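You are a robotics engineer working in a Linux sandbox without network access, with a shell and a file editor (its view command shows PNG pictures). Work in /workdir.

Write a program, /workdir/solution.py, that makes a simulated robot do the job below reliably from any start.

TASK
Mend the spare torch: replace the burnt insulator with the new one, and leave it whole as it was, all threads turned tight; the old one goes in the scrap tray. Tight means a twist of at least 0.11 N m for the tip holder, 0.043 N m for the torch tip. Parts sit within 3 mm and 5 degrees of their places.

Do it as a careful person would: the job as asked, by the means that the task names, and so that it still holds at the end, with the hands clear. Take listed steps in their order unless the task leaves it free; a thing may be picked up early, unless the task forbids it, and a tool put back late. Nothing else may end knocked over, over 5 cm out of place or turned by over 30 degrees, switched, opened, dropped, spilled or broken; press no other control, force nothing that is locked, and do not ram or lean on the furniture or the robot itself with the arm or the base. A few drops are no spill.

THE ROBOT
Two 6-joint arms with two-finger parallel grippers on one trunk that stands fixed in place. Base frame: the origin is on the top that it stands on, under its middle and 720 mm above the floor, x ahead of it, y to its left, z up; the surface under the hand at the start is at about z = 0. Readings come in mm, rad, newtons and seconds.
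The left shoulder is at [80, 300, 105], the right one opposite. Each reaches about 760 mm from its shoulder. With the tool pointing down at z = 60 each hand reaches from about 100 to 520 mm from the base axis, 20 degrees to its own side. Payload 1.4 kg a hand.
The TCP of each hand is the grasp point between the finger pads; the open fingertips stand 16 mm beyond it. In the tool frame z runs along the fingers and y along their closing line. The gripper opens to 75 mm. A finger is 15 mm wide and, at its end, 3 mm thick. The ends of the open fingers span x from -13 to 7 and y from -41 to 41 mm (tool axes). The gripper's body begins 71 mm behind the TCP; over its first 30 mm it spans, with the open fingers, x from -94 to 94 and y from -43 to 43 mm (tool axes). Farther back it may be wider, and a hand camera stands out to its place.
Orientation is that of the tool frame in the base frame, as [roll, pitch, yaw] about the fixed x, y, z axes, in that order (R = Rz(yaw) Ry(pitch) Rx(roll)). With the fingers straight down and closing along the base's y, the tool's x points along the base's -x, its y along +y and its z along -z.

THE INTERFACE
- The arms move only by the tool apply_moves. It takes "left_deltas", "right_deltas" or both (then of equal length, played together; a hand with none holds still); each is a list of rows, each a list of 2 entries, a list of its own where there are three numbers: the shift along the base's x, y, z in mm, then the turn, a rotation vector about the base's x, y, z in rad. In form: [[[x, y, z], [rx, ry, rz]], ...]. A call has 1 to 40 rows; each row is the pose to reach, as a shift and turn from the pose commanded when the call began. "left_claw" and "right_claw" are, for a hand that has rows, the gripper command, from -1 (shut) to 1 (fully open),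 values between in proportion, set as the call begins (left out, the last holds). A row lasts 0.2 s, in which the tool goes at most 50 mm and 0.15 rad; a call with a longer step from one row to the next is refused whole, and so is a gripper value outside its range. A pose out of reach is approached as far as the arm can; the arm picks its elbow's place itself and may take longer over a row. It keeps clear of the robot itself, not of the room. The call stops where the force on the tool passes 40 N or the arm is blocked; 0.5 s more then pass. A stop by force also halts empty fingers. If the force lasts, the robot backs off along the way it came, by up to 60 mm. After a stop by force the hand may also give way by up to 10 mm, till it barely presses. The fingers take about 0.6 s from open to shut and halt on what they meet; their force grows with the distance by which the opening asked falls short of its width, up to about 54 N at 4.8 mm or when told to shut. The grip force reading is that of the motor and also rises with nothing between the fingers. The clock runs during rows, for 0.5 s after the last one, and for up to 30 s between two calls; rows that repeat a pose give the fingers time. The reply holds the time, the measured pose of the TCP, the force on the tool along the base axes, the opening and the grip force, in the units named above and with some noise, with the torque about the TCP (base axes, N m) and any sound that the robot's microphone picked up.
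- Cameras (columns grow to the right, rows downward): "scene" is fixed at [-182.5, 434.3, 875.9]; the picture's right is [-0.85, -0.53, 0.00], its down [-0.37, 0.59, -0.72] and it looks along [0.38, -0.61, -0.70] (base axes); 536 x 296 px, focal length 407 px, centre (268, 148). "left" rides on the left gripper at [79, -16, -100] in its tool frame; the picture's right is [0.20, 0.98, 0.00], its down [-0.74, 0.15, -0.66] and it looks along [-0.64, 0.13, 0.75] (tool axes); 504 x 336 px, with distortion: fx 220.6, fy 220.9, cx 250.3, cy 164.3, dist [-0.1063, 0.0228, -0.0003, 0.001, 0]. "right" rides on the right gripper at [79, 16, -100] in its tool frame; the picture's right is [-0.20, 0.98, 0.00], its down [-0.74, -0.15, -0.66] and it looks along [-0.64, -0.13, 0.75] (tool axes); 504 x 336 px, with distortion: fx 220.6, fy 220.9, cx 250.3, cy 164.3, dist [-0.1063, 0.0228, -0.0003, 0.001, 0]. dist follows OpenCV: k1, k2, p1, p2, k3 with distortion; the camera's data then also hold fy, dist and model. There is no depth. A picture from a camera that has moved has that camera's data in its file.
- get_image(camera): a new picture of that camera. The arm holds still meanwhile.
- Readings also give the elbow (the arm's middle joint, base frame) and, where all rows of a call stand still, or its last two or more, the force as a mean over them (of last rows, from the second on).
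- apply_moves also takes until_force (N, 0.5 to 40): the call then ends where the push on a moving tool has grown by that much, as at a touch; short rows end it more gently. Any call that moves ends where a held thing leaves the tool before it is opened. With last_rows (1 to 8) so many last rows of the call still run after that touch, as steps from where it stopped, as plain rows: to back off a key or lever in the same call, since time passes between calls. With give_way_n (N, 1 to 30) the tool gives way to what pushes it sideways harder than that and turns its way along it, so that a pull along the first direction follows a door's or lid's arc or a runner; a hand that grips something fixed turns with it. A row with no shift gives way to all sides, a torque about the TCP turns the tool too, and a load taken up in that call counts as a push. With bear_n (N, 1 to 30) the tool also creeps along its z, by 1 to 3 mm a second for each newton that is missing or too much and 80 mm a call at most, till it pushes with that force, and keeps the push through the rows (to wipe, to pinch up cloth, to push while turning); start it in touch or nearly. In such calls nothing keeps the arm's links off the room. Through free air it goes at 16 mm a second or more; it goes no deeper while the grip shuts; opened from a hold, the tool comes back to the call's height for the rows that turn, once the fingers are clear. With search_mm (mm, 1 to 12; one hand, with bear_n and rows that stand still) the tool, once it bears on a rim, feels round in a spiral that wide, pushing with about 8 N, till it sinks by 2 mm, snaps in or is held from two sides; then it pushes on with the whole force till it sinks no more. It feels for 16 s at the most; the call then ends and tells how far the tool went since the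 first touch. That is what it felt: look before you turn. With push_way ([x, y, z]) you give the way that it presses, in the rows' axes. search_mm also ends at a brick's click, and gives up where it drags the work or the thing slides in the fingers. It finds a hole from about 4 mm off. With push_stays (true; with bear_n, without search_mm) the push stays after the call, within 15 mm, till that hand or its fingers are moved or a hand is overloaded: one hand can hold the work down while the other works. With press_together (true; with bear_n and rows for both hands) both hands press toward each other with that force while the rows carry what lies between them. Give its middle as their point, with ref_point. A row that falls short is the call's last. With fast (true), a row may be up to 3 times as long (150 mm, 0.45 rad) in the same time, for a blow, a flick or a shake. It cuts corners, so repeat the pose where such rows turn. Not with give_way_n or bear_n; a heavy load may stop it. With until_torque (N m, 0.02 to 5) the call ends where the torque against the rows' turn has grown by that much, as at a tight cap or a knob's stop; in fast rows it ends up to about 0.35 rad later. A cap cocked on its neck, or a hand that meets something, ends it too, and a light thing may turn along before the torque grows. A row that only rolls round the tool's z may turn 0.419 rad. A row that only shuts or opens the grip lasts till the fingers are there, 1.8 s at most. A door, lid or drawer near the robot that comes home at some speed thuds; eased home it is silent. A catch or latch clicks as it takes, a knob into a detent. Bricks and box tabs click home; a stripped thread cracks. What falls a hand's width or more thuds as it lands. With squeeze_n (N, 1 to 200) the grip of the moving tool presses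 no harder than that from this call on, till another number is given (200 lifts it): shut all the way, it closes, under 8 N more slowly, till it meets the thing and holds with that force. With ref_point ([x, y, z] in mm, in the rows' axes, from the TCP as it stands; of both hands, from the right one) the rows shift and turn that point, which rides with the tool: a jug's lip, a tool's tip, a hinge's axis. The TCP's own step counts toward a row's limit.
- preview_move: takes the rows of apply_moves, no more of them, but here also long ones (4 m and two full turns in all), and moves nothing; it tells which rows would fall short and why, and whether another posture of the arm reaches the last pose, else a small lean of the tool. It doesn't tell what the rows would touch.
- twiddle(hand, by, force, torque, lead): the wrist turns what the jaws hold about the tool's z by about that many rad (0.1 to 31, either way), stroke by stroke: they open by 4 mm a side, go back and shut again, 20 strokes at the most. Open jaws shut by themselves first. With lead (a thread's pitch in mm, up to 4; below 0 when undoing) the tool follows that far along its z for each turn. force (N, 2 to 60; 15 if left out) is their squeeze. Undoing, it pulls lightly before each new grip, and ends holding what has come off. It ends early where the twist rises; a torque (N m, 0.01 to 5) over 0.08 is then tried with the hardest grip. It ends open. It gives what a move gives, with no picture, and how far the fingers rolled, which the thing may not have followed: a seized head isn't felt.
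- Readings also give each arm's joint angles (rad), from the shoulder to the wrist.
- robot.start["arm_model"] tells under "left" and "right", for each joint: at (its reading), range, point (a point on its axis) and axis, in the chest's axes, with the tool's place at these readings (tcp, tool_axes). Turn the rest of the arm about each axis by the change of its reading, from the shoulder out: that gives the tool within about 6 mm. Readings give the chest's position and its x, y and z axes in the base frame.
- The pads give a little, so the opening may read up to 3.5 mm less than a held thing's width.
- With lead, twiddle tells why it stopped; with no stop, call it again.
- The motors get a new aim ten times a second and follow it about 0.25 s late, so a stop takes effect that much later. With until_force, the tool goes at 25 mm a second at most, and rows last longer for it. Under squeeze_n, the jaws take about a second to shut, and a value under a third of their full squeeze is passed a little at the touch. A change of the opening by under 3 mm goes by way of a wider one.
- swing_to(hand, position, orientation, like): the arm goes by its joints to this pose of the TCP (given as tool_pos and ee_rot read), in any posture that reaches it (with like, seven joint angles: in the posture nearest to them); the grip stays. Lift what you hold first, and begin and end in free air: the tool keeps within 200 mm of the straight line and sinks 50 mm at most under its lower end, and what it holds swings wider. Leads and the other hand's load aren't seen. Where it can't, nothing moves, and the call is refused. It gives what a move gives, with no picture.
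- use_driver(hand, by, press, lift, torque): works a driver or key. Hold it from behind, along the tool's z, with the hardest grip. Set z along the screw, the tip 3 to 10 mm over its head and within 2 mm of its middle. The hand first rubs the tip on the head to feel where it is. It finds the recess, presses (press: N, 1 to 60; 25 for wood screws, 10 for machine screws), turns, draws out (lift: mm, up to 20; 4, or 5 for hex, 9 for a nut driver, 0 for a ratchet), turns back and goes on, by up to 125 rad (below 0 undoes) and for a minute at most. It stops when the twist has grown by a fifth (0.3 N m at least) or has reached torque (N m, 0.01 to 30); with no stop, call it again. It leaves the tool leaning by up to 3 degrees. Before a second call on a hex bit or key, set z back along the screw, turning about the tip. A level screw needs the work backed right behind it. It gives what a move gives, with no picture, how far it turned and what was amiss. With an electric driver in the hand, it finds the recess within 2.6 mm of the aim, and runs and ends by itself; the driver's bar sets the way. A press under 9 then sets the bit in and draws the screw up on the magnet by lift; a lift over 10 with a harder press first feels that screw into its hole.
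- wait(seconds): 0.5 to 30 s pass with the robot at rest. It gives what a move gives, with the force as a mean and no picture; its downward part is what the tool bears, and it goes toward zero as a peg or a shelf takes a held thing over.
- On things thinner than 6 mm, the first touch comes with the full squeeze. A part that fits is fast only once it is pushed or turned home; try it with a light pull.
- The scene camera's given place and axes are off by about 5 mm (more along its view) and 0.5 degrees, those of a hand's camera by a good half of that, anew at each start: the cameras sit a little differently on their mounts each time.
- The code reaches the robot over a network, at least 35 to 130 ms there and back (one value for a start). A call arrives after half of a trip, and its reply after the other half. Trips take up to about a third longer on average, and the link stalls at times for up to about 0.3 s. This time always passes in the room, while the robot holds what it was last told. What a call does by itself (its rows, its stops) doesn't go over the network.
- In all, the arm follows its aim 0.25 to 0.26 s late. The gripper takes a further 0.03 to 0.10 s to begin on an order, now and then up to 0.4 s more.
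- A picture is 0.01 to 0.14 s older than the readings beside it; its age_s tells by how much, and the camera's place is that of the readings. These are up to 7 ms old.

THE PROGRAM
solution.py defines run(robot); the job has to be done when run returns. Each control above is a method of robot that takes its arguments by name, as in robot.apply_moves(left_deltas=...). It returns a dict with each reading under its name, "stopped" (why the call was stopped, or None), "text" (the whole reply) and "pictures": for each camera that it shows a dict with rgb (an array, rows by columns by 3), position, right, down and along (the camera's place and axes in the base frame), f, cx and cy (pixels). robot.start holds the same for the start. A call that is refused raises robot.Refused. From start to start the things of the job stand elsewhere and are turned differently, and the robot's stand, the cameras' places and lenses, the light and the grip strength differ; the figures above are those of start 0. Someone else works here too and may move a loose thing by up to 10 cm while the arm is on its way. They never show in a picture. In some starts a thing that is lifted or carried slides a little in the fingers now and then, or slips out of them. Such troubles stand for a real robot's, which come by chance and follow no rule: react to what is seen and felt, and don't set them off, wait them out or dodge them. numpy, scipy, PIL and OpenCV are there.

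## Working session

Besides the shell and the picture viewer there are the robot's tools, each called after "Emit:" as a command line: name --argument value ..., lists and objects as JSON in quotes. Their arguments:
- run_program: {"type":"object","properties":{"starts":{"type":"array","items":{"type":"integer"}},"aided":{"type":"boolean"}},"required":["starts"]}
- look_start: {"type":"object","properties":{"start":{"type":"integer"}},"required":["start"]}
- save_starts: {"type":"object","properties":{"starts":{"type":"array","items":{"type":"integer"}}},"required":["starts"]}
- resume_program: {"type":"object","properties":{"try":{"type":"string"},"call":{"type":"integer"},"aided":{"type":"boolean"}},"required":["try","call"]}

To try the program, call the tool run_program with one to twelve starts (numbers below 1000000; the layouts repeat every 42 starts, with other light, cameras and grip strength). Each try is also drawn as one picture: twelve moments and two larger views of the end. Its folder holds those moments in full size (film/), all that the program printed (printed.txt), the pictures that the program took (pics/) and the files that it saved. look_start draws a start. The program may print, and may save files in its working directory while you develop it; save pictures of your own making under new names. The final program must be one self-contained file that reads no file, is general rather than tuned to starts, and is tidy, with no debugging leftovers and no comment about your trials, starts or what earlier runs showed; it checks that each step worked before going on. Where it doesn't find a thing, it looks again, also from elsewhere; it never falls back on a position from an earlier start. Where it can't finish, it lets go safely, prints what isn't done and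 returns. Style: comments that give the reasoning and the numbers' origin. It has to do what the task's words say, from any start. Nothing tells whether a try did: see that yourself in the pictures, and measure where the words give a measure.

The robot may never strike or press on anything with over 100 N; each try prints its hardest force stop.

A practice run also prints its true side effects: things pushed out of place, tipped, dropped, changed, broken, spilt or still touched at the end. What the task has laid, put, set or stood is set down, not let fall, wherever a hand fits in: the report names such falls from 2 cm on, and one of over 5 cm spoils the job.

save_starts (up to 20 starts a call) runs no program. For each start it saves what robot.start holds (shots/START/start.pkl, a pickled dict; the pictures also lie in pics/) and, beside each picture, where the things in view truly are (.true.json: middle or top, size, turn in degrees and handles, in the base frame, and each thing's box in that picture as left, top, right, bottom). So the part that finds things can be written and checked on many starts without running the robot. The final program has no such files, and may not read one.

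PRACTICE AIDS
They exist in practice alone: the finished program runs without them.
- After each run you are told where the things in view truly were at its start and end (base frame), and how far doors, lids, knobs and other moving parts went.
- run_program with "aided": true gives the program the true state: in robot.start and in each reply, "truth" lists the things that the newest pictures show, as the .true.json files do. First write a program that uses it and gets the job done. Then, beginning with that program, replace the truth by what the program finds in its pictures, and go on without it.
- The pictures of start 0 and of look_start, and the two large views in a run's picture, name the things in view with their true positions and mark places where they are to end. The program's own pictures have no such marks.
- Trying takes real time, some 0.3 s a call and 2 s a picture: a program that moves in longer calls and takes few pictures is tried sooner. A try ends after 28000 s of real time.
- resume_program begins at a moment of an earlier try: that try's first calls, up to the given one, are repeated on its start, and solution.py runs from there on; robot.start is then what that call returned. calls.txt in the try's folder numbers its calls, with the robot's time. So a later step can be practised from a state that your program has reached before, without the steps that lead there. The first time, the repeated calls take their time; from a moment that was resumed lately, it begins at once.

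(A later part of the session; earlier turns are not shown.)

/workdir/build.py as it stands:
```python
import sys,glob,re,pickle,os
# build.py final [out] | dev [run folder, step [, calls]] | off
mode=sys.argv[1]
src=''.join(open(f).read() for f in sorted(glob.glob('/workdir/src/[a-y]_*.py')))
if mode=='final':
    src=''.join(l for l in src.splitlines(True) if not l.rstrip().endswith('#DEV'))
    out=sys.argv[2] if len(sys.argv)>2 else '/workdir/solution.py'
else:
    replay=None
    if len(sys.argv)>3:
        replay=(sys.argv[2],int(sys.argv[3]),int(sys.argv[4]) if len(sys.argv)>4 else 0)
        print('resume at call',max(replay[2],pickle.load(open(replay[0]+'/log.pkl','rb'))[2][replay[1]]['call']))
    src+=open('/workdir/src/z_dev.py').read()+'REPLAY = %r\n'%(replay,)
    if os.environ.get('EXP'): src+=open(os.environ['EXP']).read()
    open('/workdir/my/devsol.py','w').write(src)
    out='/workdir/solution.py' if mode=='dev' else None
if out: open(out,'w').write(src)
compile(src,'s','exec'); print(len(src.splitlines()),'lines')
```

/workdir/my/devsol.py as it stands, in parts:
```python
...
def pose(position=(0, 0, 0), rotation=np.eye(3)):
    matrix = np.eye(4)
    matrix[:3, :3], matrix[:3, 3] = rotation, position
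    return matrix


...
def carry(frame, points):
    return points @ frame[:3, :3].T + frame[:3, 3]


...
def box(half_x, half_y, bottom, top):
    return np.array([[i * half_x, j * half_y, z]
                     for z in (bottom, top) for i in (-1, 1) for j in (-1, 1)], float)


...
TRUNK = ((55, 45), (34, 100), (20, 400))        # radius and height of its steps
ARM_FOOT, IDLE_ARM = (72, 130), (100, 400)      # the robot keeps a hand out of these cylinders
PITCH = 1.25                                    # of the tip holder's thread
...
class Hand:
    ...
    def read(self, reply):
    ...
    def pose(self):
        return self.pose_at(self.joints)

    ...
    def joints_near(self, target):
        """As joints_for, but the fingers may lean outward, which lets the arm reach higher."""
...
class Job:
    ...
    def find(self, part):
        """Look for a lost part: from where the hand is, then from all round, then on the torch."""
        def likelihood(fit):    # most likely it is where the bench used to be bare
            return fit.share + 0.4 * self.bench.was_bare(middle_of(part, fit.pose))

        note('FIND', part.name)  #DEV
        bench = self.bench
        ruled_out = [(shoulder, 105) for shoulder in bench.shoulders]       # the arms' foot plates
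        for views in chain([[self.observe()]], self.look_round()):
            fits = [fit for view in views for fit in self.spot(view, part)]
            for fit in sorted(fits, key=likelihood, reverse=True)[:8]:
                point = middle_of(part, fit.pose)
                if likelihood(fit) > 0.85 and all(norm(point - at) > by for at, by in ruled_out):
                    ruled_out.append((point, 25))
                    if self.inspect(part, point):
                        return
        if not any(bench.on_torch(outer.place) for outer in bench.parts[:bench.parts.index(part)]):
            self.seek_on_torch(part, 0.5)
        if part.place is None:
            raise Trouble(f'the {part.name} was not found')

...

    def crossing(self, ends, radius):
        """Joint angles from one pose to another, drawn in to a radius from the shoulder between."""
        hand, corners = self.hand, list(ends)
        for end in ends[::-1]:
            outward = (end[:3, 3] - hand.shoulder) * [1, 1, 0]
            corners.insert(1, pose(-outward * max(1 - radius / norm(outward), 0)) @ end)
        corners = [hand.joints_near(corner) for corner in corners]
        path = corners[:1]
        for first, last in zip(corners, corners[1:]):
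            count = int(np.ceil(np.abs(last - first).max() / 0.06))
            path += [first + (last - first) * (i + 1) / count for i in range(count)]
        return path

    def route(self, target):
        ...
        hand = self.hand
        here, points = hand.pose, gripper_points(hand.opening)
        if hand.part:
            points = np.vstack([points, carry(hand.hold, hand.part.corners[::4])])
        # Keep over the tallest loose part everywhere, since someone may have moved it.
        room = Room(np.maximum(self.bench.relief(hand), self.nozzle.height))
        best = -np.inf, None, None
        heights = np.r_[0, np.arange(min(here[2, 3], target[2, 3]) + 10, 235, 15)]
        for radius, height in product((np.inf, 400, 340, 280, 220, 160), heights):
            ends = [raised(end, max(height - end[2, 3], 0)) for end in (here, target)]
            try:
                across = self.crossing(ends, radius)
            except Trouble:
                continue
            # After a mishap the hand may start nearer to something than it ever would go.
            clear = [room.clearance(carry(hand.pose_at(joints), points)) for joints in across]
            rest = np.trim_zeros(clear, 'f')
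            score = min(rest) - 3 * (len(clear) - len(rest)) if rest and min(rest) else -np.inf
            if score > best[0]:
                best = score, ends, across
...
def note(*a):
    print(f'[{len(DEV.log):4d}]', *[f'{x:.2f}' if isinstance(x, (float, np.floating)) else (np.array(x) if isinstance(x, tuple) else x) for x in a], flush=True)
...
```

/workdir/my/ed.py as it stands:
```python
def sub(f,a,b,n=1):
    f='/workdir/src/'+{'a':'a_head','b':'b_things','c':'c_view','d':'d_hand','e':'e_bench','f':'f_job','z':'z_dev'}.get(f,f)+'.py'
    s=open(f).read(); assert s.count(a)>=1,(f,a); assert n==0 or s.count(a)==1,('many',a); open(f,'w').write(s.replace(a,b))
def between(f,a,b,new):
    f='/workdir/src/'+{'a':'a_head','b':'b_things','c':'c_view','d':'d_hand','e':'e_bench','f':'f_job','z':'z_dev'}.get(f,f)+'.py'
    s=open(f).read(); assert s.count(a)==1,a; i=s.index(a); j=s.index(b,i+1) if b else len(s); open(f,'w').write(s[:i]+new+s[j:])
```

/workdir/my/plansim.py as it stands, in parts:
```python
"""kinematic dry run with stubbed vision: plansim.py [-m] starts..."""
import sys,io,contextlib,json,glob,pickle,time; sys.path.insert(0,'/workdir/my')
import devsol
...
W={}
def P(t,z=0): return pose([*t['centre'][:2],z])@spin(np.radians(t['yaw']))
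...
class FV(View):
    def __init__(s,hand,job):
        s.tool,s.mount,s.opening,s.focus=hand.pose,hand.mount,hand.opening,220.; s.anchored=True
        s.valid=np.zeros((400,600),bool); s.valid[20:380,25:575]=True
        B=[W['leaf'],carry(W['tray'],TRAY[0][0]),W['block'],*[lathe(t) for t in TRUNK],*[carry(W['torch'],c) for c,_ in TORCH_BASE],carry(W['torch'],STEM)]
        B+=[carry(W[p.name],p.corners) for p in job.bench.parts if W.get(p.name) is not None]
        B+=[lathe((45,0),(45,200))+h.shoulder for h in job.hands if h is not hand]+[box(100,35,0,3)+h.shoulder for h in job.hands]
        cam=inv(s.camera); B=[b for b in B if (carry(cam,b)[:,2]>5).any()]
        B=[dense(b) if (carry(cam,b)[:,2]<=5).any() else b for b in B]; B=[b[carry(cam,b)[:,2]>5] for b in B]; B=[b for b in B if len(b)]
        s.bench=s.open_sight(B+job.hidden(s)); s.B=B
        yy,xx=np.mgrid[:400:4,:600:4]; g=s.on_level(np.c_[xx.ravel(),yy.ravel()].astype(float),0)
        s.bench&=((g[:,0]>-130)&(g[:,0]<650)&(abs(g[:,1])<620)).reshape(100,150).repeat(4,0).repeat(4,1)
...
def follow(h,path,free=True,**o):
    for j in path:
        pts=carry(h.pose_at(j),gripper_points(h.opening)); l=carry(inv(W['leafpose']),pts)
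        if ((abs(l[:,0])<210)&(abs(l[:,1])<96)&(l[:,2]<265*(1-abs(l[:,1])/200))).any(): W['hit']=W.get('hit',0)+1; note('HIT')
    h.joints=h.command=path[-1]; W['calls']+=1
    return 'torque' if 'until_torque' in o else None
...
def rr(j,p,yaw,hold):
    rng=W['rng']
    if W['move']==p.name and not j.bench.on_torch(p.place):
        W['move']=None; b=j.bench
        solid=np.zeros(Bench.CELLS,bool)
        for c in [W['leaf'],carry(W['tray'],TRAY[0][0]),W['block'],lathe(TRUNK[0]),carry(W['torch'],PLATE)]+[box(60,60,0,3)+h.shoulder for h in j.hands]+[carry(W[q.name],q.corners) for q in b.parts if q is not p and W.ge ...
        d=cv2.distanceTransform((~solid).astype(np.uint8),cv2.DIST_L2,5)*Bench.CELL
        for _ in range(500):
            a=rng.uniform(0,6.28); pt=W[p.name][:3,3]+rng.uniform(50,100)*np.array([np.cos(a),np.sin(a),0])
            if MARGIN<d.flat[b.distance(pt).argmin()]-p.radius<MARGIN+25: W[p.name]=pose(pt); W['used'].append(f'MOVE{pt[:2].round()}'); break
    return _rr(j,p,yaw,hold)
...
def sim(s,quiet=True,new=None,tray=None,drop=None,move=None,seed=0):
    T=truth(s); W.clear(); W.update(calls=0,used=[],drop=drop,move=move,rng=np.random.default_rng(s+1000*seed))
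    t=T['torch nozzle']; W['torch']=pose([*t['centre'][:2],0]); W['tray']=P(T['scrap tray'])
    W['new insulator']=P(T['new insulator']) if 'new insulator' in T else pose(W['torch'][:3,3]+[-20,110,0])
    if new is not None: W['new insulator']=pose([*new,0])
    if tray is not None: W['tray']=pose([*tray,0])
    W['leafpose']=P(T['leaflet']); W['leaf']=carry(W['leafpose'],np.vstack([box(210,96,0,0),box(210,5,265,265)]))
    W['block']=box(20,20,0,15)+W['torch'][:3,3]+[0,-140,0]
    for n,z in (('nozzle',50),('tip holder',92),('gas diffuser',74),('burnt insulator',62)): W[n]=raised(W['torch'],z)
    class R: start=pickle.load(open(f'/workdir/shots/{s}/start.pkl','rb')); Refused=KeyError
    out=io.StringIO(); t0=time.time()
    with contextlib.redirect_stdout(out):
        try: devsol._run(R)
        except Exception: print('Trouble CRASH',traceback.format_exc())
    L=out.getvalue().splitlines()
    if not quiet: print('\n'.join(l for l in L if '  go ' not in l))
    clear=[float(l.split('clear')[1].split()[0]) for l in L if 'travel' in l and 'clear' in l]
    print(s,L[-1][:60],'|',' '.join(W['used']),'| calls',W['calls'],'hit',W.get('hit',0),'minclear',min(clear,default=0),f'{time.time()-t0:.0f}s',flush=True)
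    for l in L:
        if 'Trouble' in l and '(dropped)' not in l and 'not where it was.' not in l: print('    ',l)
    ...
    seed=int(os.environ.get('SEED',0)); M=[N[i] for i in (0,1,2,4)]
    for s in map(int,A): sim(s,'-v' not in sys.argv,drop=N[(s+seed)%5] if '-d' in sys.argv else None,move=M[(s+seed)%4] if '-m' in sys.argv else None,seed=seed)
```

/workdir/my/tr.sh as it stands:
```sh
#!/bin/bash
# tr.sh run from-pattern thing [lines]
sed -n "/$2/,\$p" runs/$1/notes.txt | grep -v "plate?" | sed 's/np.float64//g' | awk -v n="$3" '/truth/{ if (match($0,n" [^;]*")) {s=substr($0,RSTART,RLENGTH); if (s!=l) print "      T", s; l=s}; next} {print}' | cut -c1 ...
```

```bash
cd /workdir; cat > my/e1.py <<'EOF'
import sys; sys.path.insert(0,'/workdir/my')
from ed import *
sub('b',"ARM_FOOT, IDLE_ARM = (72, 130), (100, 400)","ARM_FOOT, IDLE_ARM = (64, 160), (100, 400)")
sub('f',"[(shoulder, 105) for shoulder in bench.shoulders]","[(shoulder, 112) for shoulder in bench.shoulders]")
s=open('/workdir/my/plansim.py').read()
s=s.replace("box(100,35,0,3)","box(35,100,0,3)").replace("box(60,60,0,3)","box(35,100,0,3)")
s=s.replace("if ((abs(l[:,0])<210)&(abs(l[:,1])<96)&(l[:,2]<265*(1-abs(l[:,1])/200))).any(): W['hit']=W.get('hit',0)+1; note('HIT')",
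"""d=np.maximum(np.maximum(abs(l[:,0])-210,(-96-l[:,1]+l[:,2]*.506)*.89),np.maximum(l[:,2]-265,l[:,1]-96)).min(); W['hit']=min(W.get('hit',99),round(d))
        if d<0: note('HIT')""")
s=s.replace("W['leafpose']=P(T['leaflet']); W['leaf']=carry(W['leafpose'],np.vstack([box(210,96,0,0),box(210,5,265,265)]))",
"W['leafpose']=P(T['leaflet']); assert W['leafpose'][0,1]>0; W['leaf']=carry(W['leafpose'],np.vstack([box(210,96,0,0),box(210,2,265,265)+[0,38,0]]))")
s=s.replace("    for s in map(int,A): sim(","    for s in filter(lambda s:s!=13,map(int,A)): sim(").replace("'hit',W.get('hit',0)","'leaf',W.get('hit',0)")
open('/workdir/my/plansim.py','w').write(s)
EOF
python my/e1.py && python build.py off; cat > my/ps.sh <<'EOF'
#!/bin/bash
# ps.sh seed flags
export SEED=$1; shift
timeout 575 python my/plansim.py $@ $(seq 0 2 41) > my/o1.txt 2>&1 & timeout 575 python my/plansim.py $@ $(seq 1 2 41) > my/o2.txt 2>&1; wait
cat my/o1.txt my/o2.txt | uniq -c | sed 's/^ *1 //; s/The torch is mended./ok/; s/nozzle:r0.1 tip:r-\?0.0 gas:r-\?0.0//' | cut -c1-200
EOF
chmod +x my/ps.sh; my/ps.sh 2 -m
```

```text
1908 lines
0 ok |  burnt:r0.1 new:r0.0 MOVE[ 224. -360.] gas:r0.0 tip:r0.0 nozzle:r0.1 | calls 126 leaf 60 minclear 9.0 13s
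2 ok |  burnt:r-0.0 new:r0.0 gas:r0.0 tip:r0.0 MOVE[ 408. -192.] nozzle:r0.5 | calls 125 leaf 46 minclear 9.0 15s
4 ok |  burnt:r0.3 new:r0.0 MOVE[154. -19.] gas:r0.0 tip:r0.0 nozzle:r0.1 | calls 124 leaf 19 minclear 9.0 14s
6 ok |  burnt:r0.4 new:r0.0 gas:r0.0 tip:r-0.0 MOVE[293. -62.] nozzle:r0.1 | calls 127 leaf 49 minclear 9.0 14s
8 ok |  burnt:r0.0 new:r0.4 MOVE[ 142. -387.] gas:r-0.4 gas:r-0.0 tip:r0.0 nozzle:r0.1 | calls 143 leaf 41 minclear 9.0 19s
10 ok |  burnt:r0.3 new:r0.0 gas:r0.0 tip:r0.0 MOVE[ 87. -46.] nozzle:r0.6 | calls 124 leaf 30 minclear 9.0 14s
12 ok |  burnt:r0.3 new:r0.1 MOVE[ 287. -199.] gas:r-0.0 tip:r0.0 nozzle:r0.1 | calls 126 leaf 62 minclear 9.0 16s
14 ok |  burnt:r0.3 new:r0.0 gas:r0.0 tip:r-0.0 MOVE[ 269. -202.] nozzle:r0.1 | calls 134 leaf 49 minclear 9.0 14s
16 ok |  burnt:r0.0 new:r0.1 MOVE[ 259. -281.] gas:r-0.0 tip:r0.0 nozzle:r0.1 | calls 127 leaf 42 minclear 9.0 15s
18 ok |  burnt:r0.4 new:r0.0 gas:r0.0 tip:r0.0 MOVE[ 17. -91.] nozzle:r0.5 | calls 132 leaf 40 minclear 9.0 19s
20 ok |  burnt:r0.3 new:r0.0 MOVE[ 217. -186.] gas:r-0.0 tip:r0.0 nozzle:r0.1 | calls 124 leaf 85 minclear 9.0 16s
22 ok |  burnt:r0.3 new:l-0.0 gas:r0.0 tip:r0.0 MOVE[ 223. -112.] nozzle:r0.1 | calls 141 leaf 62 minclear 9.0 16s
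24 ok |  burnt:r0.4 new:r0.0 MOVE[ 285. -162.] gas:r-0.0 tip:r-0.0 nozzle:r0.1 | calls 127 leaf 89 minclear 9.0 16s
26 ok |  burnt:r0.3 new:r0.0 gas:r0.0 tip:r0.0 MOVE[ 262. -298.] nozzle:r0.1 | calls 123 leaf 47 minclear 9.0 14s
28 ok |  burnt:r0.0 new:r0.0 MOVE[ 151. -144.] gas:r-0.0 tip:r0.0 nozzle:r0.1 | calls 132 leaf 38 minclear 9.0 15s
30 ok |  burnt:r0.3 new:r0.0 gas:r0.0 tip:r0.0 MOVE[ 183. -311.] nozzle:r-0.4 nozzle:r0.1 | calls 143 leaf 18 minclear 9.0 17s
32 ok |  burnt:r0.0 new:r0.0 MOVE[ 238. -254.] gas:r-0.0 tip:r-0.0 nozzle:r0.1 | calls 135 leaf 60 minclear 9.0 15s
34 ok |  burnt:r0.3 new:r0.0 gas:r0.0 tip:r-0.0 MOVE[ 368. -142.] nozzle:r0.6 | calls 124 leaf 28 minclear 9.0 13s
36 ok |  burnt:r0.3 new:r0.0 MOVE[263. -25.] gas:r0.0 tip:r0.0 nozzle:r0.1 | calls 124 leaf 39 minclear 9.0 14s
38 ok |  burnt:r0.3 new:r0.0 gas:r0.0 tip:r0.0 MOVE[ 261. -260.] nozzle:r0.1 | calls 133 leaf 46 minclear 9.0 13s
40 ok |  burnt:r0.3 new:l0.6 MOVE[ 136. -410.] gas:r-0.0 tip:r0.0 nozzle:r0.2 | calls 172 leaf 29 minclear 9.0 22s
     Trouble in fitting the new insulator: the left hand has no free way to [14. 97. 58.].
1 ok |  burnt:r0.3 MOVE[78.  3.] new:r0.6 gas:r0.0 tip:r-0.0 nozzle:r0.1 | calls 137 leaf 34 minclear -6.0 34s
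     Trouble in fitting the new insulator: the right hand has no free way to [83.  3. 58.].
3 ok |  burnt:r0.2 new:r0.0 gas:r0.0 MOVE[ 280. -236.] tip:r0.0 nozzle:r0.1 | calls 126 leaf 24 minclear 9.0 14s
5 ok |  burnt:r0.3 MOVE[ 157. -137.] new:r-0.0 gas:r0.0 tip:r0.0 nozzle:r0.1 | calls 127 leaf 51 minclear 9.0 16s
7 ok |  burnt:r0.1 new:r-0.0 gas:r0.0 MOVE[ 232. -261.] tip:r-0.0 nozzle:r0.1 | calls 124 leaf 22 minclear 9.0 16s
9 ok |  burnt:r0.3 MOVE[ 81. 166.] new:l-0.0 gas:r0.0 tip:r0.0 nozzle:r0.1 | calls 157 leaf 73 minclear 9.0 22s
11 ok |  burnt:r0.0 new:r0.1 gas:r-0.0 MOVE[331. -84.] tip:r0.6 tip:r-0.0 nozzle:r0.1 | calls 135 leaf 22 minclear 9.0 14s
15 ok |  burnt:r0.3 new:r0.1 gas:r0.0 MOVE[ 196. -294.] tip:r-0.0 nozzle:r0.1 | calls 124 leaf 70 minclear 9.0 12s
17 ok |  burnt:r0.3 MOVE[  82. -110.] new:r0.3 gas:r0.0 tip:r0.0 nozzle:r0.1 | calls 132 leaf 28 minclear 3.0 17s
19 ok |  burnt:r0.0 new:r0.2 gas:r0.0 MOVE[ 35. -80.] tip:r0.7 tip:r0.0 nozzle:r0.1 | calls 138 leaf 62 minclear 9.0 18s
21 Not done: fitting the new insulator, fitting the gas diffuse |  burnt:r0.3 MOVE[86. 17.] | calls 59 leaf 26 minclear 6.0 44s
     Trouble in fitting the new insulator: the right hand has no free way to [92. 16. 58.].
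      5      Trouble in fitting the new insulator: the right hand has no free way to [ 114. -160.  160.].
     Trouble in letting go: the right hand has no free way to [ 114. -160.  160.].
23 ok |  burnt:r0.3 new:r-0.0 gas:r0.0 MOVE[ 360. -175.] tip:r0.0 nozzle:r0.1 | calls 124 leaf 48 minclear 9.0 13s
25 ok |  burnt:r0.0 MOVE[ 89. -21.] new:r0.6 gas:r0.0 tip:r0.0 nozzle:r0.1 | calls 126 leaf 49 minclear 3.0 19s
27 ok |  burnt:r0.3 new:r0.1 gas:r0.0 MOVE[ 33. -75.] tip:r0.6 tip:r-0.0 nozzle:r0.1 | calls 138 leaf 58 minclear 9.0 20s
29 Not done: fitting the new insulator, fitting the gas diffuse |  burnt:r0.1 MOVE[119. 116.] | calls 59 leaf 34 minclear 9.0 25s
      6      Trouble in fitting the new insulator: the right hand has no free way to [ 114. -160.  160.].
     Trouble in letting go: the right hand has no free way to [ 114. -160.  160.].
31 ok |  burnt:r0.3 new:r0.2 gas:r0.0 MOVE[ 203. -208.] tip:r-0.0 nozzle:r0.1 | calls 127 leaf 34 minclear 9.0 14s
33 ok |  burnt:r0.3 MOVE[175. -17.] new:r0.6 gas:r0.0 tip:r0.0 nozzle:r0.1 | calls 122 leaf 46 minclear 9.0 15s
35 ok |  burnt:r0.4 new:r0.1 gas:r0.0 MOVE[  82. -169.] tip:r-0.0 nozzle:r0.1 | calls 127 leaf 75 minclear 9.0 13s
37 ok |  burnt:r0.4 MOVE[342.  44.] new:r0.0 gas:r0.0 tip:r0.0 nozzle:r0.1 | calls 140 leaf 13 minclear 9.0 18s
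39 ok |  burnt:r0.0 new:r0.5 gas:r0.0 MOVE[ 228. -165.] tip:r-0.1 tip:r-0.0 nozzle:r0.1 | calls 135 leaf 43 minclear 9.0 16s
41 ok |  burnt:r0.3 MOVE[98. -9.] new:r0.0 gas:r0.0 tip:r0.0 nozzle:r0.1 | calls 127 leaf 41 minclear 6.0 17s
```

```bash
cd /workdir; cat > my/e1.py <<'EOF'
import sys; sys.path.insert(0,'/workdir/my')
from ed import *
between('f','    def crossing(self','        path = corners[:1]','''    def crossing(self, ends, radius, berth):
        """Joint angles from one pose to another, drawn in to a radius from the shoulder between.

        The way keeps a berth ahead of the robot's trunk.
        """
        hand, halves = self.hand, []
        for end in ends:
            ahead = pose([max(berth - end[0, 3], 0), 0, 0]) @ end
            outward = (ahead[:3, 3] - hand.shoulder) * [1, 1, 0]
            halves.append([end, ahead, pose(-outward * max(1 - radius / norm(outward), 0)) @ ahead])
        corners = [hand.joints_near(corner) for corner in halves[0] + halves[1][::-1]]
''')
sub('f',"        for radius, height in product((np.inf, 400, 340, 280, 220, 160), heights):","        for berth, radius, height in product((0, 170), (np.inf, 400, 340, 280, 220, 160), heights):")
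sub('f',"self.crossing(ends, radius)","self.crossing(ends, radius, berth)")
EOF
python my/e1.py && python build.py off; SEED=2 python my/plansim.py -m 1 21 29 40; python my/plansim.py -m 10 38 40 7
```

```text
1912 lines
1 The torch is mended. | nozzle:r0.1 tip:r0.0 gas:r0.0 burnt:r0.3 MOVE[78.  3.] new:r0.6 gas:r0.0 tip:r-0.0 nozzle:r0.1 | calls 137 leaf 34 minclear 3.0 59s
     Trouble in fitting the new insulator: the right hand has no free way to [83.  3. 58.].
21 The torch is mended. | nozzle:r0.1 tip:r-0.0 gas:r0.0 burnt:r0.3 MOVE[86. 17.] new:r0.6 gas:r0.0 tip:r0.0 nozzle:r0.1 | calls 136 leaf 26 minclear 9.0 59s
     Trouble in fitting the new insulator: the right hand has no free way to [92. 16. 58.].
29 The torch is mended. | nozzle:r0.1 tip:r-0.0 gas:r-0.0 burnt:r0.1 MOVE[119. 116.] new:r0.1 gas:r0.0 tip:r0.0 nozzle:r0.1 | calls 139 leaf 27 minclear 9.0 19s
40 The torch is mended. | nozzle:r0.1 tip:r-0.0 gas:r-0.0 burnt:r0.3 new:l0.6 MOVE[ 136. -410.] gas:r-0.0 tip:r0.0 nozzle:r0.2 | calls 163 leaf 29 minclear 3.0 29s
10 The torch is mended. | nozzle:r0.1 tip:r0.0 gas:r0.0 burnt:r0.3 new:r0.0 MOVE[81. 17.] gas:r0.6 tip:r0.0 nozzle:r0.1 | calls 135 leaf 30 minclear 6.0 35s
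     Trouble in fitting the gas diffuser: the right hand has no free way to [87. 16. 58.].
38 The torch is mended. | nozzle:r0.1 tip:r-0.0 gas:r-0.0 burnt:r0.3 new:r0.0 MOVE[88. -9.] gas:r0.6 tip:r0.0 nozzle:r0.1 | calls 126 leaf 46 minclear 9.0 18s
40 The torch is mended. | nozzle:r0.1 tip:r-0.0 gas:r-0.0 burnt:r0.3 new:l0.6 gas:r0.0 tip:r0.0 MOVE[ 184. -228.] nozzle:r0.1 | calls 162 leaf 34 minclear 3.0 30s
7 The torch is mended. | nozzle:r0.1 tip:r-0.0 gas:r0.0 burnt:r0.1 MOVE[ 245. -171.] new:r0.0 gas:r0.0 tip:r-0.0 nozzle:r0.1 | calls 126 leaf 22 minclear 9.0 18s
```

```bash
cd /workdir; python build.py dev; tail -1 solution.py
```

```text
1912 lines
REPLAY = None
```

Emit:
run_program --starts '[46,91,124,60,106,92]' --aided true

```text
start 46: the program ran to its end; ended at 705 s after 334 calls; force stops 0; side effects: none; picture: runs/033_start46/film.png
truly, at the start (base frame, mm): new insulator middle [277.0, -80.0, 6.0], turned 145.0 degrees; torch nozzle middle [215.0, -105.0, 94.0], turned -90.0 degrees; scrap tray top [187.0, 93.0, 4.0], turned -152.0 degrees; leaflet middle [469.0, -65.0, 133.0], turned -98.0 degrees; scrap tray middle [187.0, 93.0, 14.0], turned -152.0 degrees
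truly, at the end (base frame, mm): torch tip middle [215.0, -105.0, 123.0], turned 32.0 degrees; torch nozzle middle [215.0, -105.0, 94.0], turned -89.0 degrees; burnt insulator middle [192.0, 100.0, 10.0], turned -30.0 degrees; scrap tray top [187.0, 93.0, 4.0], turned -152.0 degrees; scrap tray middle [187.0, 93.0, 14.0], turned -152.0 degrees; leaflet middle [469.0, -65.0, 133.0], turned -98.0 degrees
Trouble in screwing the tip holder tight: the fingers could not be set round the tip holder.
The torch is mended.

start 91: the program ran to its end; ended at 919 s after 442 calls; force stops 0; side effects: none; picture: runs/033_start91/film.png
truly, at the start (base frame, mm): new insulator middle [171.0, -188.0, 6.0], turned -79.0 degrees; torch nozzle middle [165.0, -105.0, 94.0], turned -90.0 degrees; scrap tray top [231.0, 12.0, 4.0], turned -35.0 degrees; leaflet middle [467.0, -100.0, 133.0], turned -99.0 degrees; scrap tray middle [231.0, 12.0, 14.0], turned -35.0 degrees
truly, at the end (base frame, mm): torch tip middle [165.0, -105.0, 123.0], turned 17.0 degrees; torch nozzle middle [165.0, -105.0, 94.0], turned -90.0 degrees; burnt insulator middle [231.0, 13.0, 10.0], turned -89.0 degrees; scrap tray top [231.0, 12.0, 4.0], turned -35.0 degrees; scrap tray middle [231.0, 12.0, 14.0], turned -35.0 degrees; leaflet middle [467.0, -100.0, 133.0], turned -99.0 degrees
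Trouble in screwing the tip holder tight: the tip holder does not go onto the torch.
[ 235]   SLID
Trouble in screwing the tip holder tight: the tip holder does not go onto the torch.
[ 300]   SLID
The torch is mended.

start 124: the program ran to its end; ended at 1092 s after 546 calls; force stops 0; side effects: none; picture: runs/033_start124/film.png
truly, at the start (base frame, mm): new insulator middle [15.0, 91.0, 6.0], turned 116.0 degrees; torch nozzle middle [115.0, -55.0, 94.0], turned -90.0 degrees; scrap tray top [176.0, 75.0, 4.0], turned -158.0 degrees; leaflet middle [382.0, -115.0, 133.0], turned -95.0 degrees; scrap tray middle [176.0, 75.0, 14.0], turned -158.0 degrees
truly, at the end (base frame, mm): new insulator middle [115.0, -55.0, 68.0], turned 117.0 degrees; tip holder middle [115.0, -55.0, 103.0], turned 46.0 degrees; torch tip middle [115.0, -55.0, 123.0], turned 46.0 degrees; torch nozzle middle [115.0, -55.0, 94.0], turned -102.0 degrees; burnt insulator middle [174.0, 77.0, 10.0], turned -71.0 degrees; scrap tray top [176.0, 75.0, 4.0], turned -158.0 degrees; leaflet middle [382.0, -115.0, 133.0], turned -95.0 degrees; scrap tray middle [176.0, 75.0, 14.0], turned -158.0 degrees
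Trouble in fitting the new insulator: the left hand has no free way to [31. 87. 58.].
Trouble in fitting the new insulator: neither hand has a way to move the new insulator.
[ 290]   SLID
Trouble in screwing the tip holder tight: the tip holder does not go onto the torch.
[ 375]   SLID
[ 409]   SLID
The torch is mended.

start 60: the program ran to its end; ended at 1807 s after 874 calls; force stops 0; side effects: none; picture: runs/033_start60/film.png
truly, at the start (base frame, mm): new insulator middle [191.0, 54.0, 6.0], turned -60.0 degrees; torch nozzle middle [215.0, -55.0, 94.0], turned -90.0 degrees; leaflet middle [449.0, -164.0, 133.0], turned -85.0 degrees; scrap tray middle [270.0, 185.0, 14.0], turned -90.0 degrees
truly, at the end (base frame, mm): gas diffuser middle [176.0, -332.0, 9.0], turned -169.0 degrees; tip holder middle [264.0, -256.0, 11.0], turned -172.0 degrees; torch tip middle [264.0, -256.0, 31.0], turned -172.0 degrees; torch nozzle middle [118.0, -119.0, 44.0], turned -105.0 degrees; burnt insulator middle [276.0, 192.0, 10.0], turned -81.0 degrees; scrap tray top [270.0, 185.0, 4.0], turned -90.0 degrees; scrap tray middle [270.0, 185.0, 14.0], turned -90.0 degrees; leaflet middle [449.0, -164.0, 133.0], turned -85.0 degrees
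Trouble in fitting the gas diffuser: the gas diffuser is not where it was.
Trouble in fitting the gas diffuser: neither hand has a way to move the gas diffuser.
[ 377]   SLID
Trouble in fitting the gas diffuser: the fingers could not be set round the tip holder.
[ 411]   SLID
[ 473]   SLID
Trouble in fitting the gas diffuser: neither hand has a way to move the gas diffuser.
[ 597]   SLID
Trouble in fitting the gas diffuser: neither hand has a way to move the gas diffuser.
Trouble in fitting the gas diffuser: the fingers could not be set round the tip holder.
[ 839]   SLID
Trouble in fitting the gas diffuser: neither hand has a way to move the gas diffuser.
Not done: fitting the gas diffuser, screwing the tip holder tight, making sure that the tip is tight, fitting the nozzle, clearing the hands

start 106: the program ran to its end; ended at 753 s after 363 calls; force stops 0; side effects: none; picture: runs/033_start106/film.png
truly, at the start (base frame, mm): torch nozzle middle [165.0, -5.0, 94.0], turned -90.0 degrees; scrap tray top [239.0, 154.0, 4.0], turned -84.0 degrees; scrap tray middle [239.0, 154.0, 14.0], turned -84.0 degrees; leaflet middle [481.0, 11.0, 133.0], turned -75.0 degrees
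truly, at the end (base frame, mm): new insulator middle [165.0, -5.0, 68.0], turned 87.0 degrees; gas diffuser middle [165.0, -5.0, 83.0], turned -92.0 degrees; tip holder middle [165.0, -5.0, 103.0], turned 57.0 degrees; torch tip middle [165.0, -5.0, 123.0], turned 57.0 degrees; torch nozzle middle [165.0, -6.0, 94.0], turned -92.0 degrees; burnt insulator middle [237.0, 160.0, 10.0], turned -145.0 degrees; scrap tray top [239.0, 154.0, 4.0], turned -84.0 degrees; scrap tray middle [239.0, 154.0, 14.0], turned -84.0 degrees; leaflet middle [481.0, 11.0, 133.0], turned -75.0 degrees
[ 180]   SLID
The torch is mended.

start 92: the program ran to its end; ended at 776 s after 367 calls; force stops 0; side effects: none; picture: runs/033_start92/film.png
truly, at the start (base frame, mm): new insulator middle [275.0, -81.0, 6.0], turned -69.0 degrees; torch nozzle middle [215.0, -105.0, 94.0], turned -90.0 degrees; scrap tray top [196.0, 59.0, 4.0], turned 53.0 degrees; leaflet middle [464.0, -162.0, 133.0], turned -76.0 degrees; scrap tray middle [196.0, 59.0, 14.0], turned 53.0 degrees
truly, at the end (base frame, mm): torch tip middle [215.0, -105.0, 123.0], turned 15.0 degrees; torch nozzle middle [215.0, -105.0, 94.0], turned -63.0 degrees; burnt insulator middle [199.0, 63.0, 10.0], turned -78.0 degrees; scrap tray top [196.0, 59.0, 4.0], turned 53.0 degrees; scrap tray middle [196.0, 59.0, 14.0], turned 53.0 degrees; leaflet middle [464.0, -162.0, 133.0], turned -76.0 degrees
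Trouble in fitting the new insulator: the new insulator is not where it was.
Trouble in fitting the nozzle: the right hand was stopped (stopped in row 9 (right hand): the held thing left the tool; the commanded pose is now the measured one).
Trouble in fitting the nozzle: the fingers could not be set round the nozzle.
The torch is mended.
```

```bash
cd /workdir; grep -h "  floor" runs/033_*/notes.txt | tr '\n' ';' | sed 's/  floor//g'; echo; my/tr.sh 033_start46 "STEP 7" "tip holder" 900 | grep -v "  seen" | grep -B32 -A6 "Trouble" | cut -c1-150; echo ------; my/tr.sh 033_start91 "STEP 7" "tip holder" 900 | grep -v "  seen\|  go " | head -120 | cut -c1-150
```

```text
[ 167]  0.00 -> 6.20;[ 204]  0.33 -> 1.76;[ 231]  0.10 -> 0.53;[ 251]  0.00 -> 4.93;[ 312]  2.59 -> 4.42;[ 338]  1.52 -> 1.20;[ 400]  0.62 -> 2.49;[ 165]  3.88 -> 6.44;[ 191]  -0.03 -> 2.56;[ 208]  -0.00 -> 2.16;[ 141]  0.00 -> 2.43;[ 192]  2.71 -> 2.88;[ 214]  2.23 -> 2.83;[ 235]  2.46 -> 3.14;[ 254]  2.40 -> 3.59;[ 273]  2.51 -> 3.78;[ 292]  2.72 -> 4.48;[ 330]  3.68 -> 4.82;[ 351]  4.33 -> 4.92;[ 370]  4.03 -> 5.70;[ 389]  4.93 -> 11.21;[ 404]  0.00 -> 4.92;[ 423]  2.25 -> 5.38;[ 445]  5.18 -> 5.56;[ 466]  5.41 -> 5.64;[ 485]  1.93 -> 5.07;[ 507]  4.40 -> 5.51;[ 547]  5.14 -> 5.75;[ 566]  5.85 -> 6.29;[ 587]  4.54 -> 5.69;[ 609]  2.65 -> 4.90;[ 634]  4.83 -> 5.16;[ 654]  4.57 -> 5.38;[ 691]  5.76 -> 5.64;[ 711]  4.83 -> 5.09;[ 730]  4.84 -> 5.37;[ 747]  0.00 -> 5.32;[ 768]  5.52 -> 5.59;[ 787]  5.44 -> 5.50;[ 807]  5.42 -> 5.64;[ 829]  4.78 -> 5.36;[ 850]  2.90 -> 5.52;[ 160]  1.85 -> 2.56;[ 186]  -0.20 -> 2.38;[ 260]  0.59 -> 2.34;[ 325]  0.20 -> 2.35;[ 170]  1.51 -> 2.69;[ 196]  1.79 -> 2.94;
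[ 186] STEP 7 screwing the tip holder tight cpu 19.63
[ 186] plan tip holder ('right', (13.0), 'lean', (0.0), 'swing', (-0.65))
[ 186] TAKE tip holder
[ 187] travel [-35.28  97.9   73.97] clear 9 at 127.66 113.97 11
      T tip holder [180.0, -7.0, 11.0]
[ 189]   match tip holder  [-35.34  97.9   22.97] 0.86 97
      go [ -1.2   1.8 -43.1] -> [ 0.7 -0.4  0.4  0.1 -0.1  0.1] 
[ 191]   lowered [-0.39 -0.67  0.59] [1.0, 0.5, 9.2] [0.1, -0.01, -0.02]
[ 191]   floor -0.03 -> 2.56
      go [ 0.4  0.7 13. ] -> [-1.1 -2.6 -3.  -0.6  0.3  0.1] 
      go [-1.1 -2.6 -9. ] -> [ 0.9  0.8  0.3  0.1 -0.  -0. ] 
[ 194]   match tip holder  [-36.33  97.04  25.56] 0.39 145
[ 194]   off by [-0.15  0.85  2.13  0.35  0.01  0.19]
      go [-0.1  0.9  2.1] -> [-0.2  1.  -0.1  0.2  0.   0.1] 
[ 196]   match tip holder  [-36.62  96.85  25.56] 0.31 143
Trouble in screwing the tip holder tight: the fingers could not be set round the tip holder.
      go [ 0.   0.  86.3] -> [-0.7 -0.9 -0.6  0.2  0.1  0. ] 
[ 199] FIND tip holder
[ 200]   match tip holder  [-35.15  98.03  23.  ] 0.85 81
[ 200]   match tip holder lying [-21.27 104.21   9.2 ] 0.38 96
[ 200]   match tip holder  [-124.26  287.12   23.  ] 0.19 116
[ 200]   match tip holder lying [-127.74  301.06    9.2 ] 0.23 117
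------
[ 181] STEP 7 screwing the tip holder tight cpu 19.17
[ 181] plan tip holder ('right', (13.4), 'lean', (0.0), 'swing', (0.52))
[ 181] TAKE tip holder
[ 182] travel [ 75.49 -98.92  73.8 ] clear 9 at 128.80 128.80 10
      T tip holder [243.0, -202.0, 11.0]
[ 184]   match tip holder  [ 75.52 -98.87  22.8 ] 0.88 94
[ 186]   lowered [-1.92 -0.29  0.58] [0.8, 1.0, 9.6] [-0.05, -0.14, -0.01]
[ 186]   floor -0.20 -> 2.38
[ 190]   match tip holder  [ 73.94 -99.9   25.38] 0.58 138
[ 190]   off by [-2.71 -3.12  0.08  0.07 -0.19 -0.27]
[ 193]   match tip holder  [  73.66 -100.08   25.38] 0.54 136
[ 193]   off by [-0.4  -1.12 -0.19  0.06 -0.16 -0.16]
[ 195]   shut 16.40 41.80
      T tip holder [244.0, -202.0, 44.0]
[ 197]   held tip holder [-2.41  0.65 -0.31] 0.47 90 | slid [-4.24  3.77  0.47] 0.71 90 opening 16.40
[ 197] stroke 240.00 0.06
[ 197] PUT ON tip holder
[ 197] travel [ -2.07  -0.09 133.05] clear 9 at 126.70 133.05 26
      T tip holder [162.0, -110.0, 119.0] tilt 1
[ 199]   held tip holder [-2.26  0.61 -0.39] 0.46 90 | slid [ 6.78  3.75 16.57] 0.47 112 opening 16.40
      T tip holder [160.0, -106.0, 112.0]
[ 201]   held tip holder [-2.29  0.95 -0.24] 0.48 90 | slid [0.24 9.81 9.53] 0.47 100 opening 16.40
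[ 201]   off by [ 0.61  0.43  0.56  0.05 -0.73 -0.04]
[ 202]   lowered [-0.83 -0.8   6.48] [-1.2, -1.1, 9.7] [-0.13, 0.06, 0.0]
[ 204]   lowered [2.4  1.25 1.47] [-0.9, -1.4, 8.3] [0.01, 0.02, -0.02]
      T tip holder [164.0, -105.0, 111.0]
[ 207]   held tip holder [0.48 0.48 0.85] 0.28 96 | slid [-4.65 11.29  1.49] 0.53 93 opening 16.40
[ 207]   off by [-2.25 -0.3   0.65  0.24  0.53 -0.1 ]
      T tip holder [160.0, -106.0, 112.0] tilt 1
[ 210]   held tip holder [-1.95  0.38 -0.7 ] 0.42 89 | slid [ 1.62  8.09 10.38] 0.51 103 opening 16.40
[ 210]   off by [ 1.   -0.13  0.29  0.22 -0.42 -0.1 ]
[ 211]   lowered [-0.53 -1.02  6.71] [-1.9, -0.9, 9.7] [-0.06, 0.04, 0.01]
[ 213]   lowered [3.18 0.72 1.69] [-1.2, 0.4, 9.1] [-0.03, 0.06, -0.06]
      T tip holder [160.0, -104.0, 112.0] tilt 1
[ 216]   held tip holder [-1.87  0.21 -0.61] 0.40 90 | slid [ 1.88  8.23 10.75] 0.50 103 opening 16.40
[ 216]   off by [ 0.68 -1.46  0.23  0.13 -0.45 -0.19]
      T tip holder [160.0, -105.0, 112.0] tilt 1
[ 218]   held tip holder [-1.58  0.21 -0.5 ] 0.42 90 | slid [ 2.13  8.34 11.6 ] 0.46 104 opening 16.40
[ 218]   off by [ 0.96 -0.52 -0.17 -0.15 -0.4  -0.18]
[ 219]   lowered [-1.4  -0.06  6.85] [-2.5, -0.4, 11.1] [-0.08, 0.06, 0.04]
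[ 221]   lowered [1.93 1.21 2.14] [-0.3, -0.7, 7.9] [0.0, 0.02, -0.06]
      T tip holder [160.0, -104.0, 112.0] tilt 1
[ 224]   held tip holder [-1.71  0.51 -0.53] 0.41 91 | slid [ 2.2   8.08 10.89] 0.54 104 opening 16.40
[ 224]   off by [ 0.72 -1.49 -0.05 -0.17 -0.41  0.07]
      T tip holder [160.0, -104.0, 113.0] tilt 2
[ 226]   held tip holder [-1.57  0.64 -0.55] 0.41 91 | slid [ 2.41  8.42 11.92] 0.54 105 opening 16.40
[ 226]   off by [ 0.85 -1.3  -0.76 -0.38 -0.31  0.06]
      T tip holder [161.0, -106.0, 112.0] tilt 1
[ 229]   held tip holder [-1.86  0.22 -0.69] 0.41 90 | slid [-0.35  8.85  4.55] 0.51 97 opening 16.40
[ 229]   off by [ 0.32 -0.16 -0.07  0.03  0.07  0.02]
[ 230]   lowered [ 0.45 -0.5   7.11] [-2.5, -0.6, 12.5] [-0.06, 0.08, -0.05]
[ 232]   lowered [2.92 1.27 2.29] [-0.4, -1.0, 8.8] [-0.09, -0.01, -0.02]
Trouble in screwing the tip holder tight: the tip holder does not go onto the torch.
[ 233] park tip holder [ 255. -201.] 13.44 False
[ 233] SET DOWN tip holder
[ 233] travel [ 76.71 -95.68  59.05] clear 15 at 144.05 144.05 26
      T tip holder [243.0, -197.0, 47.0] tilt 2
[ 235]   held tip holder [-1.91  0.11 -0.23] 0.37 89 | slid [-4.91  5.09 -1.19] 0.72 89 opening 16.40
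[ 235]   SLID
[ 236]   lowered [-0.66  0.42 -1.39] [-0.2, 1.2, 6.6] [0.01, 0.04, -0.03]
      T tip holder [241.0, -200.0, 11.0]
[ 240]   match tip holder  [ 73.25 -96.99  23.59] 0.88 94
[ 240] travel [  13.96 -127.8   160.  ] clear 9 at 114.35 160.00 9
[ 255] plan tip holder ('right', (13.8), 'lean', (0.0), 'swing', (0.39))
[ 255] TAKE tip holder
[ 256] travel [ 73.25 -96.99  74.59] clear 9 at 190.32 114.59 13
[ 258]   match tip holder  [ 73.35 -97.07  23.59] 0.87 94
[ 260]   lowered [-0.7  -1.64 -0.26] [0.1, 0.5, 9.4] [-0.05, -0.15, -0.01]
[ 260]   floor 0.59 -> 2.34
[ 265]   match tip holder  [ 71.92 -97.64  25.34] 0.55 137
[ 265]   off by [-0.64 -0.88  1.01  0.21 -0.32  0.01]
[ 267]   shut 16.40 41.20
      T tip holder [240.0, -200.0, 44.0] tilt 1
[ 269]   held tip holder [-1.47  1.41  0.1 ] 0.70 90 | slid [-2.32  3.07  0.98] 0.77 90 opening 16.40
[ 269] stroke 240.00 0.06
[ 269] PUT ON tip holder
[ 269] travel [  0.16   0.01 133.67] clear 9 at 125.38 133.67 28
      T tip holder [166.0, -107.0, 121.0]
[ 271]   held tip holder [-1.    1.42  0.68] 0.63 90 | slid [1.91 8.98 9.3 ] 0.54 101 opening 16.40
      T tip holder [166.0, -107.0, 114.0]
[ 274]   held tip holder [-1.18  1.4   0.41] 0.60 90 | slid [-1.46  8.91  3.6 ] 0.57 94 opening 16.40
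[ 274]   off by [-1.22  1.49  0.43  0.37 -0.55  0.36]
      T tip holder [164.0, -105.0, 114.0]
[ 276]   held tip holder [-1.27  1.37  0.3 ] 0.58 91 | slid [-0.47  8.77  4.88] 0.53 96 opening 16.40
[ 276]   off by [-0.02  0.18  0.1  -0.   -0.57 -0.11]
[ 277]   lowered [0.39 0.43 0.11] [0.3, 2.2, 6.3] [-0.34, 0.17, -0.16]
[ 279]   lowered [1.53 1.19 0.42] [-0.5, -0.9, 8.7] [0.01, 0.05, -0.08]
      T tip holder [162.0, -105.0, 113.0] tilt 1
[ 282]   held tip holder [-2.11 -0.03 -0.71] 0.38 89 | slid [-1.83 11.45  7.33] 0.51 97 opening 16.40
[ 282]   off by [ 0.48  0.03  0.45  0.01 -0.07 -0.13]
[ 283]   lowered [-0.48 -0.9   5.14] [-1.1, -0.6, 10.9] [-0.05, 0.04, 0.01]
[ 285]   lowered [2.38 0.38 0.37] [-0.9, -1.0, 8.5] [0.12, 0.03, -0.1]
      T tip holder [162.0, -106.0, 113.0] tilt 1
[ 288]   held tip holder [-2.03 -0.01 -0.74] 0.33 90 | slid [-2.09 12.45  7.73] 0.42 97 opening 16.40
[ 288]   off by [ 0.6  -0.01 -0.07  0.27  0.   -0.07]
[ 289]   lowered [-0.22 -0.65  5.4 ] [-1.9, 0.3, 8.2] [-0.1, 0.05, -0.01]
[ 291]   lowered [1.47 1.03 0.58] [-0.6, -0.5, 7.4] [0.01, 0.08, -0.05]
      T tip holder [162.0, -106.0, 114.0] tilt 1
[ 294]   held tip holder [-2.15  0.1  -1.02] 0.35 89 | slid [-1.79 11.65  7.69] 0.45 97 opening 16.40
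[ 294]   off by [ 0.1   0.27 -1.12 -0.36  0.21  0.01]
[ 295]   lowered [-0.59 -0.77  5.33] [-1.8, -0.6, 11.8] [-0.09, 0.05, -0.01]
[ 297]   lowered [1.52 0.92 0.63] [0.1, -1.5, 7.1] [0.03, -0.02, -0.21]
Trouble in screwing the tip holder tight: the tip holder does not go onto the torch.
[ 298] park tip holder [ 255. -201.] 13.44 False
[ 298] SET DOWN tip holder
[ 298] travel [ 75.55 -97.44  59.64] clear 15 at 144.64 144.64 26
      T tip holder [243.0, -196.0, 48.0] tilt 2
[ 300]   held tip holder [-2.44 -0.02 -0.71] 0.39 89 | slid [-5.66  5.32 -0.38] 0.78 88 opening 16.40
[ 300]   SLID
[ 301]   lowered [-2.1   1.9  -1.78] [1.0, 0.9, 7.1] [-0.02, 0.04, -0.01]
      T tip holder [239.0, -199.0, 11.0]
[ 305]   match tip holder  [ 71.87 -95.81  23.2 ] 0.89 94
[ 305] travel [  13.67 -127.24  160.  ] clear 9 at 114.54 160.00 9
[ 320] plan tip holder ('right', (13.8), 'lean', (0.0), 'swing', (0.39))
[ 320] TAKE tip holder
[ 321] travel [ 71.87 -95.81  74.2 ] clear 9 at 190.22 114.20 13
[ 323]   match tip holder  [ 71.96 -95.98  23.2 ] 0.88 94
[ 325]   lowered [-1.15 -0.21  0.14] [0.4, 0.9, 9.4] [-0.04, -0.08, 0.0]
[ 325]   floor 0.20 -> 2.35
[ 328]   match tip holder  [ 70.43 -96.64  25.35] 0.55 136
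```

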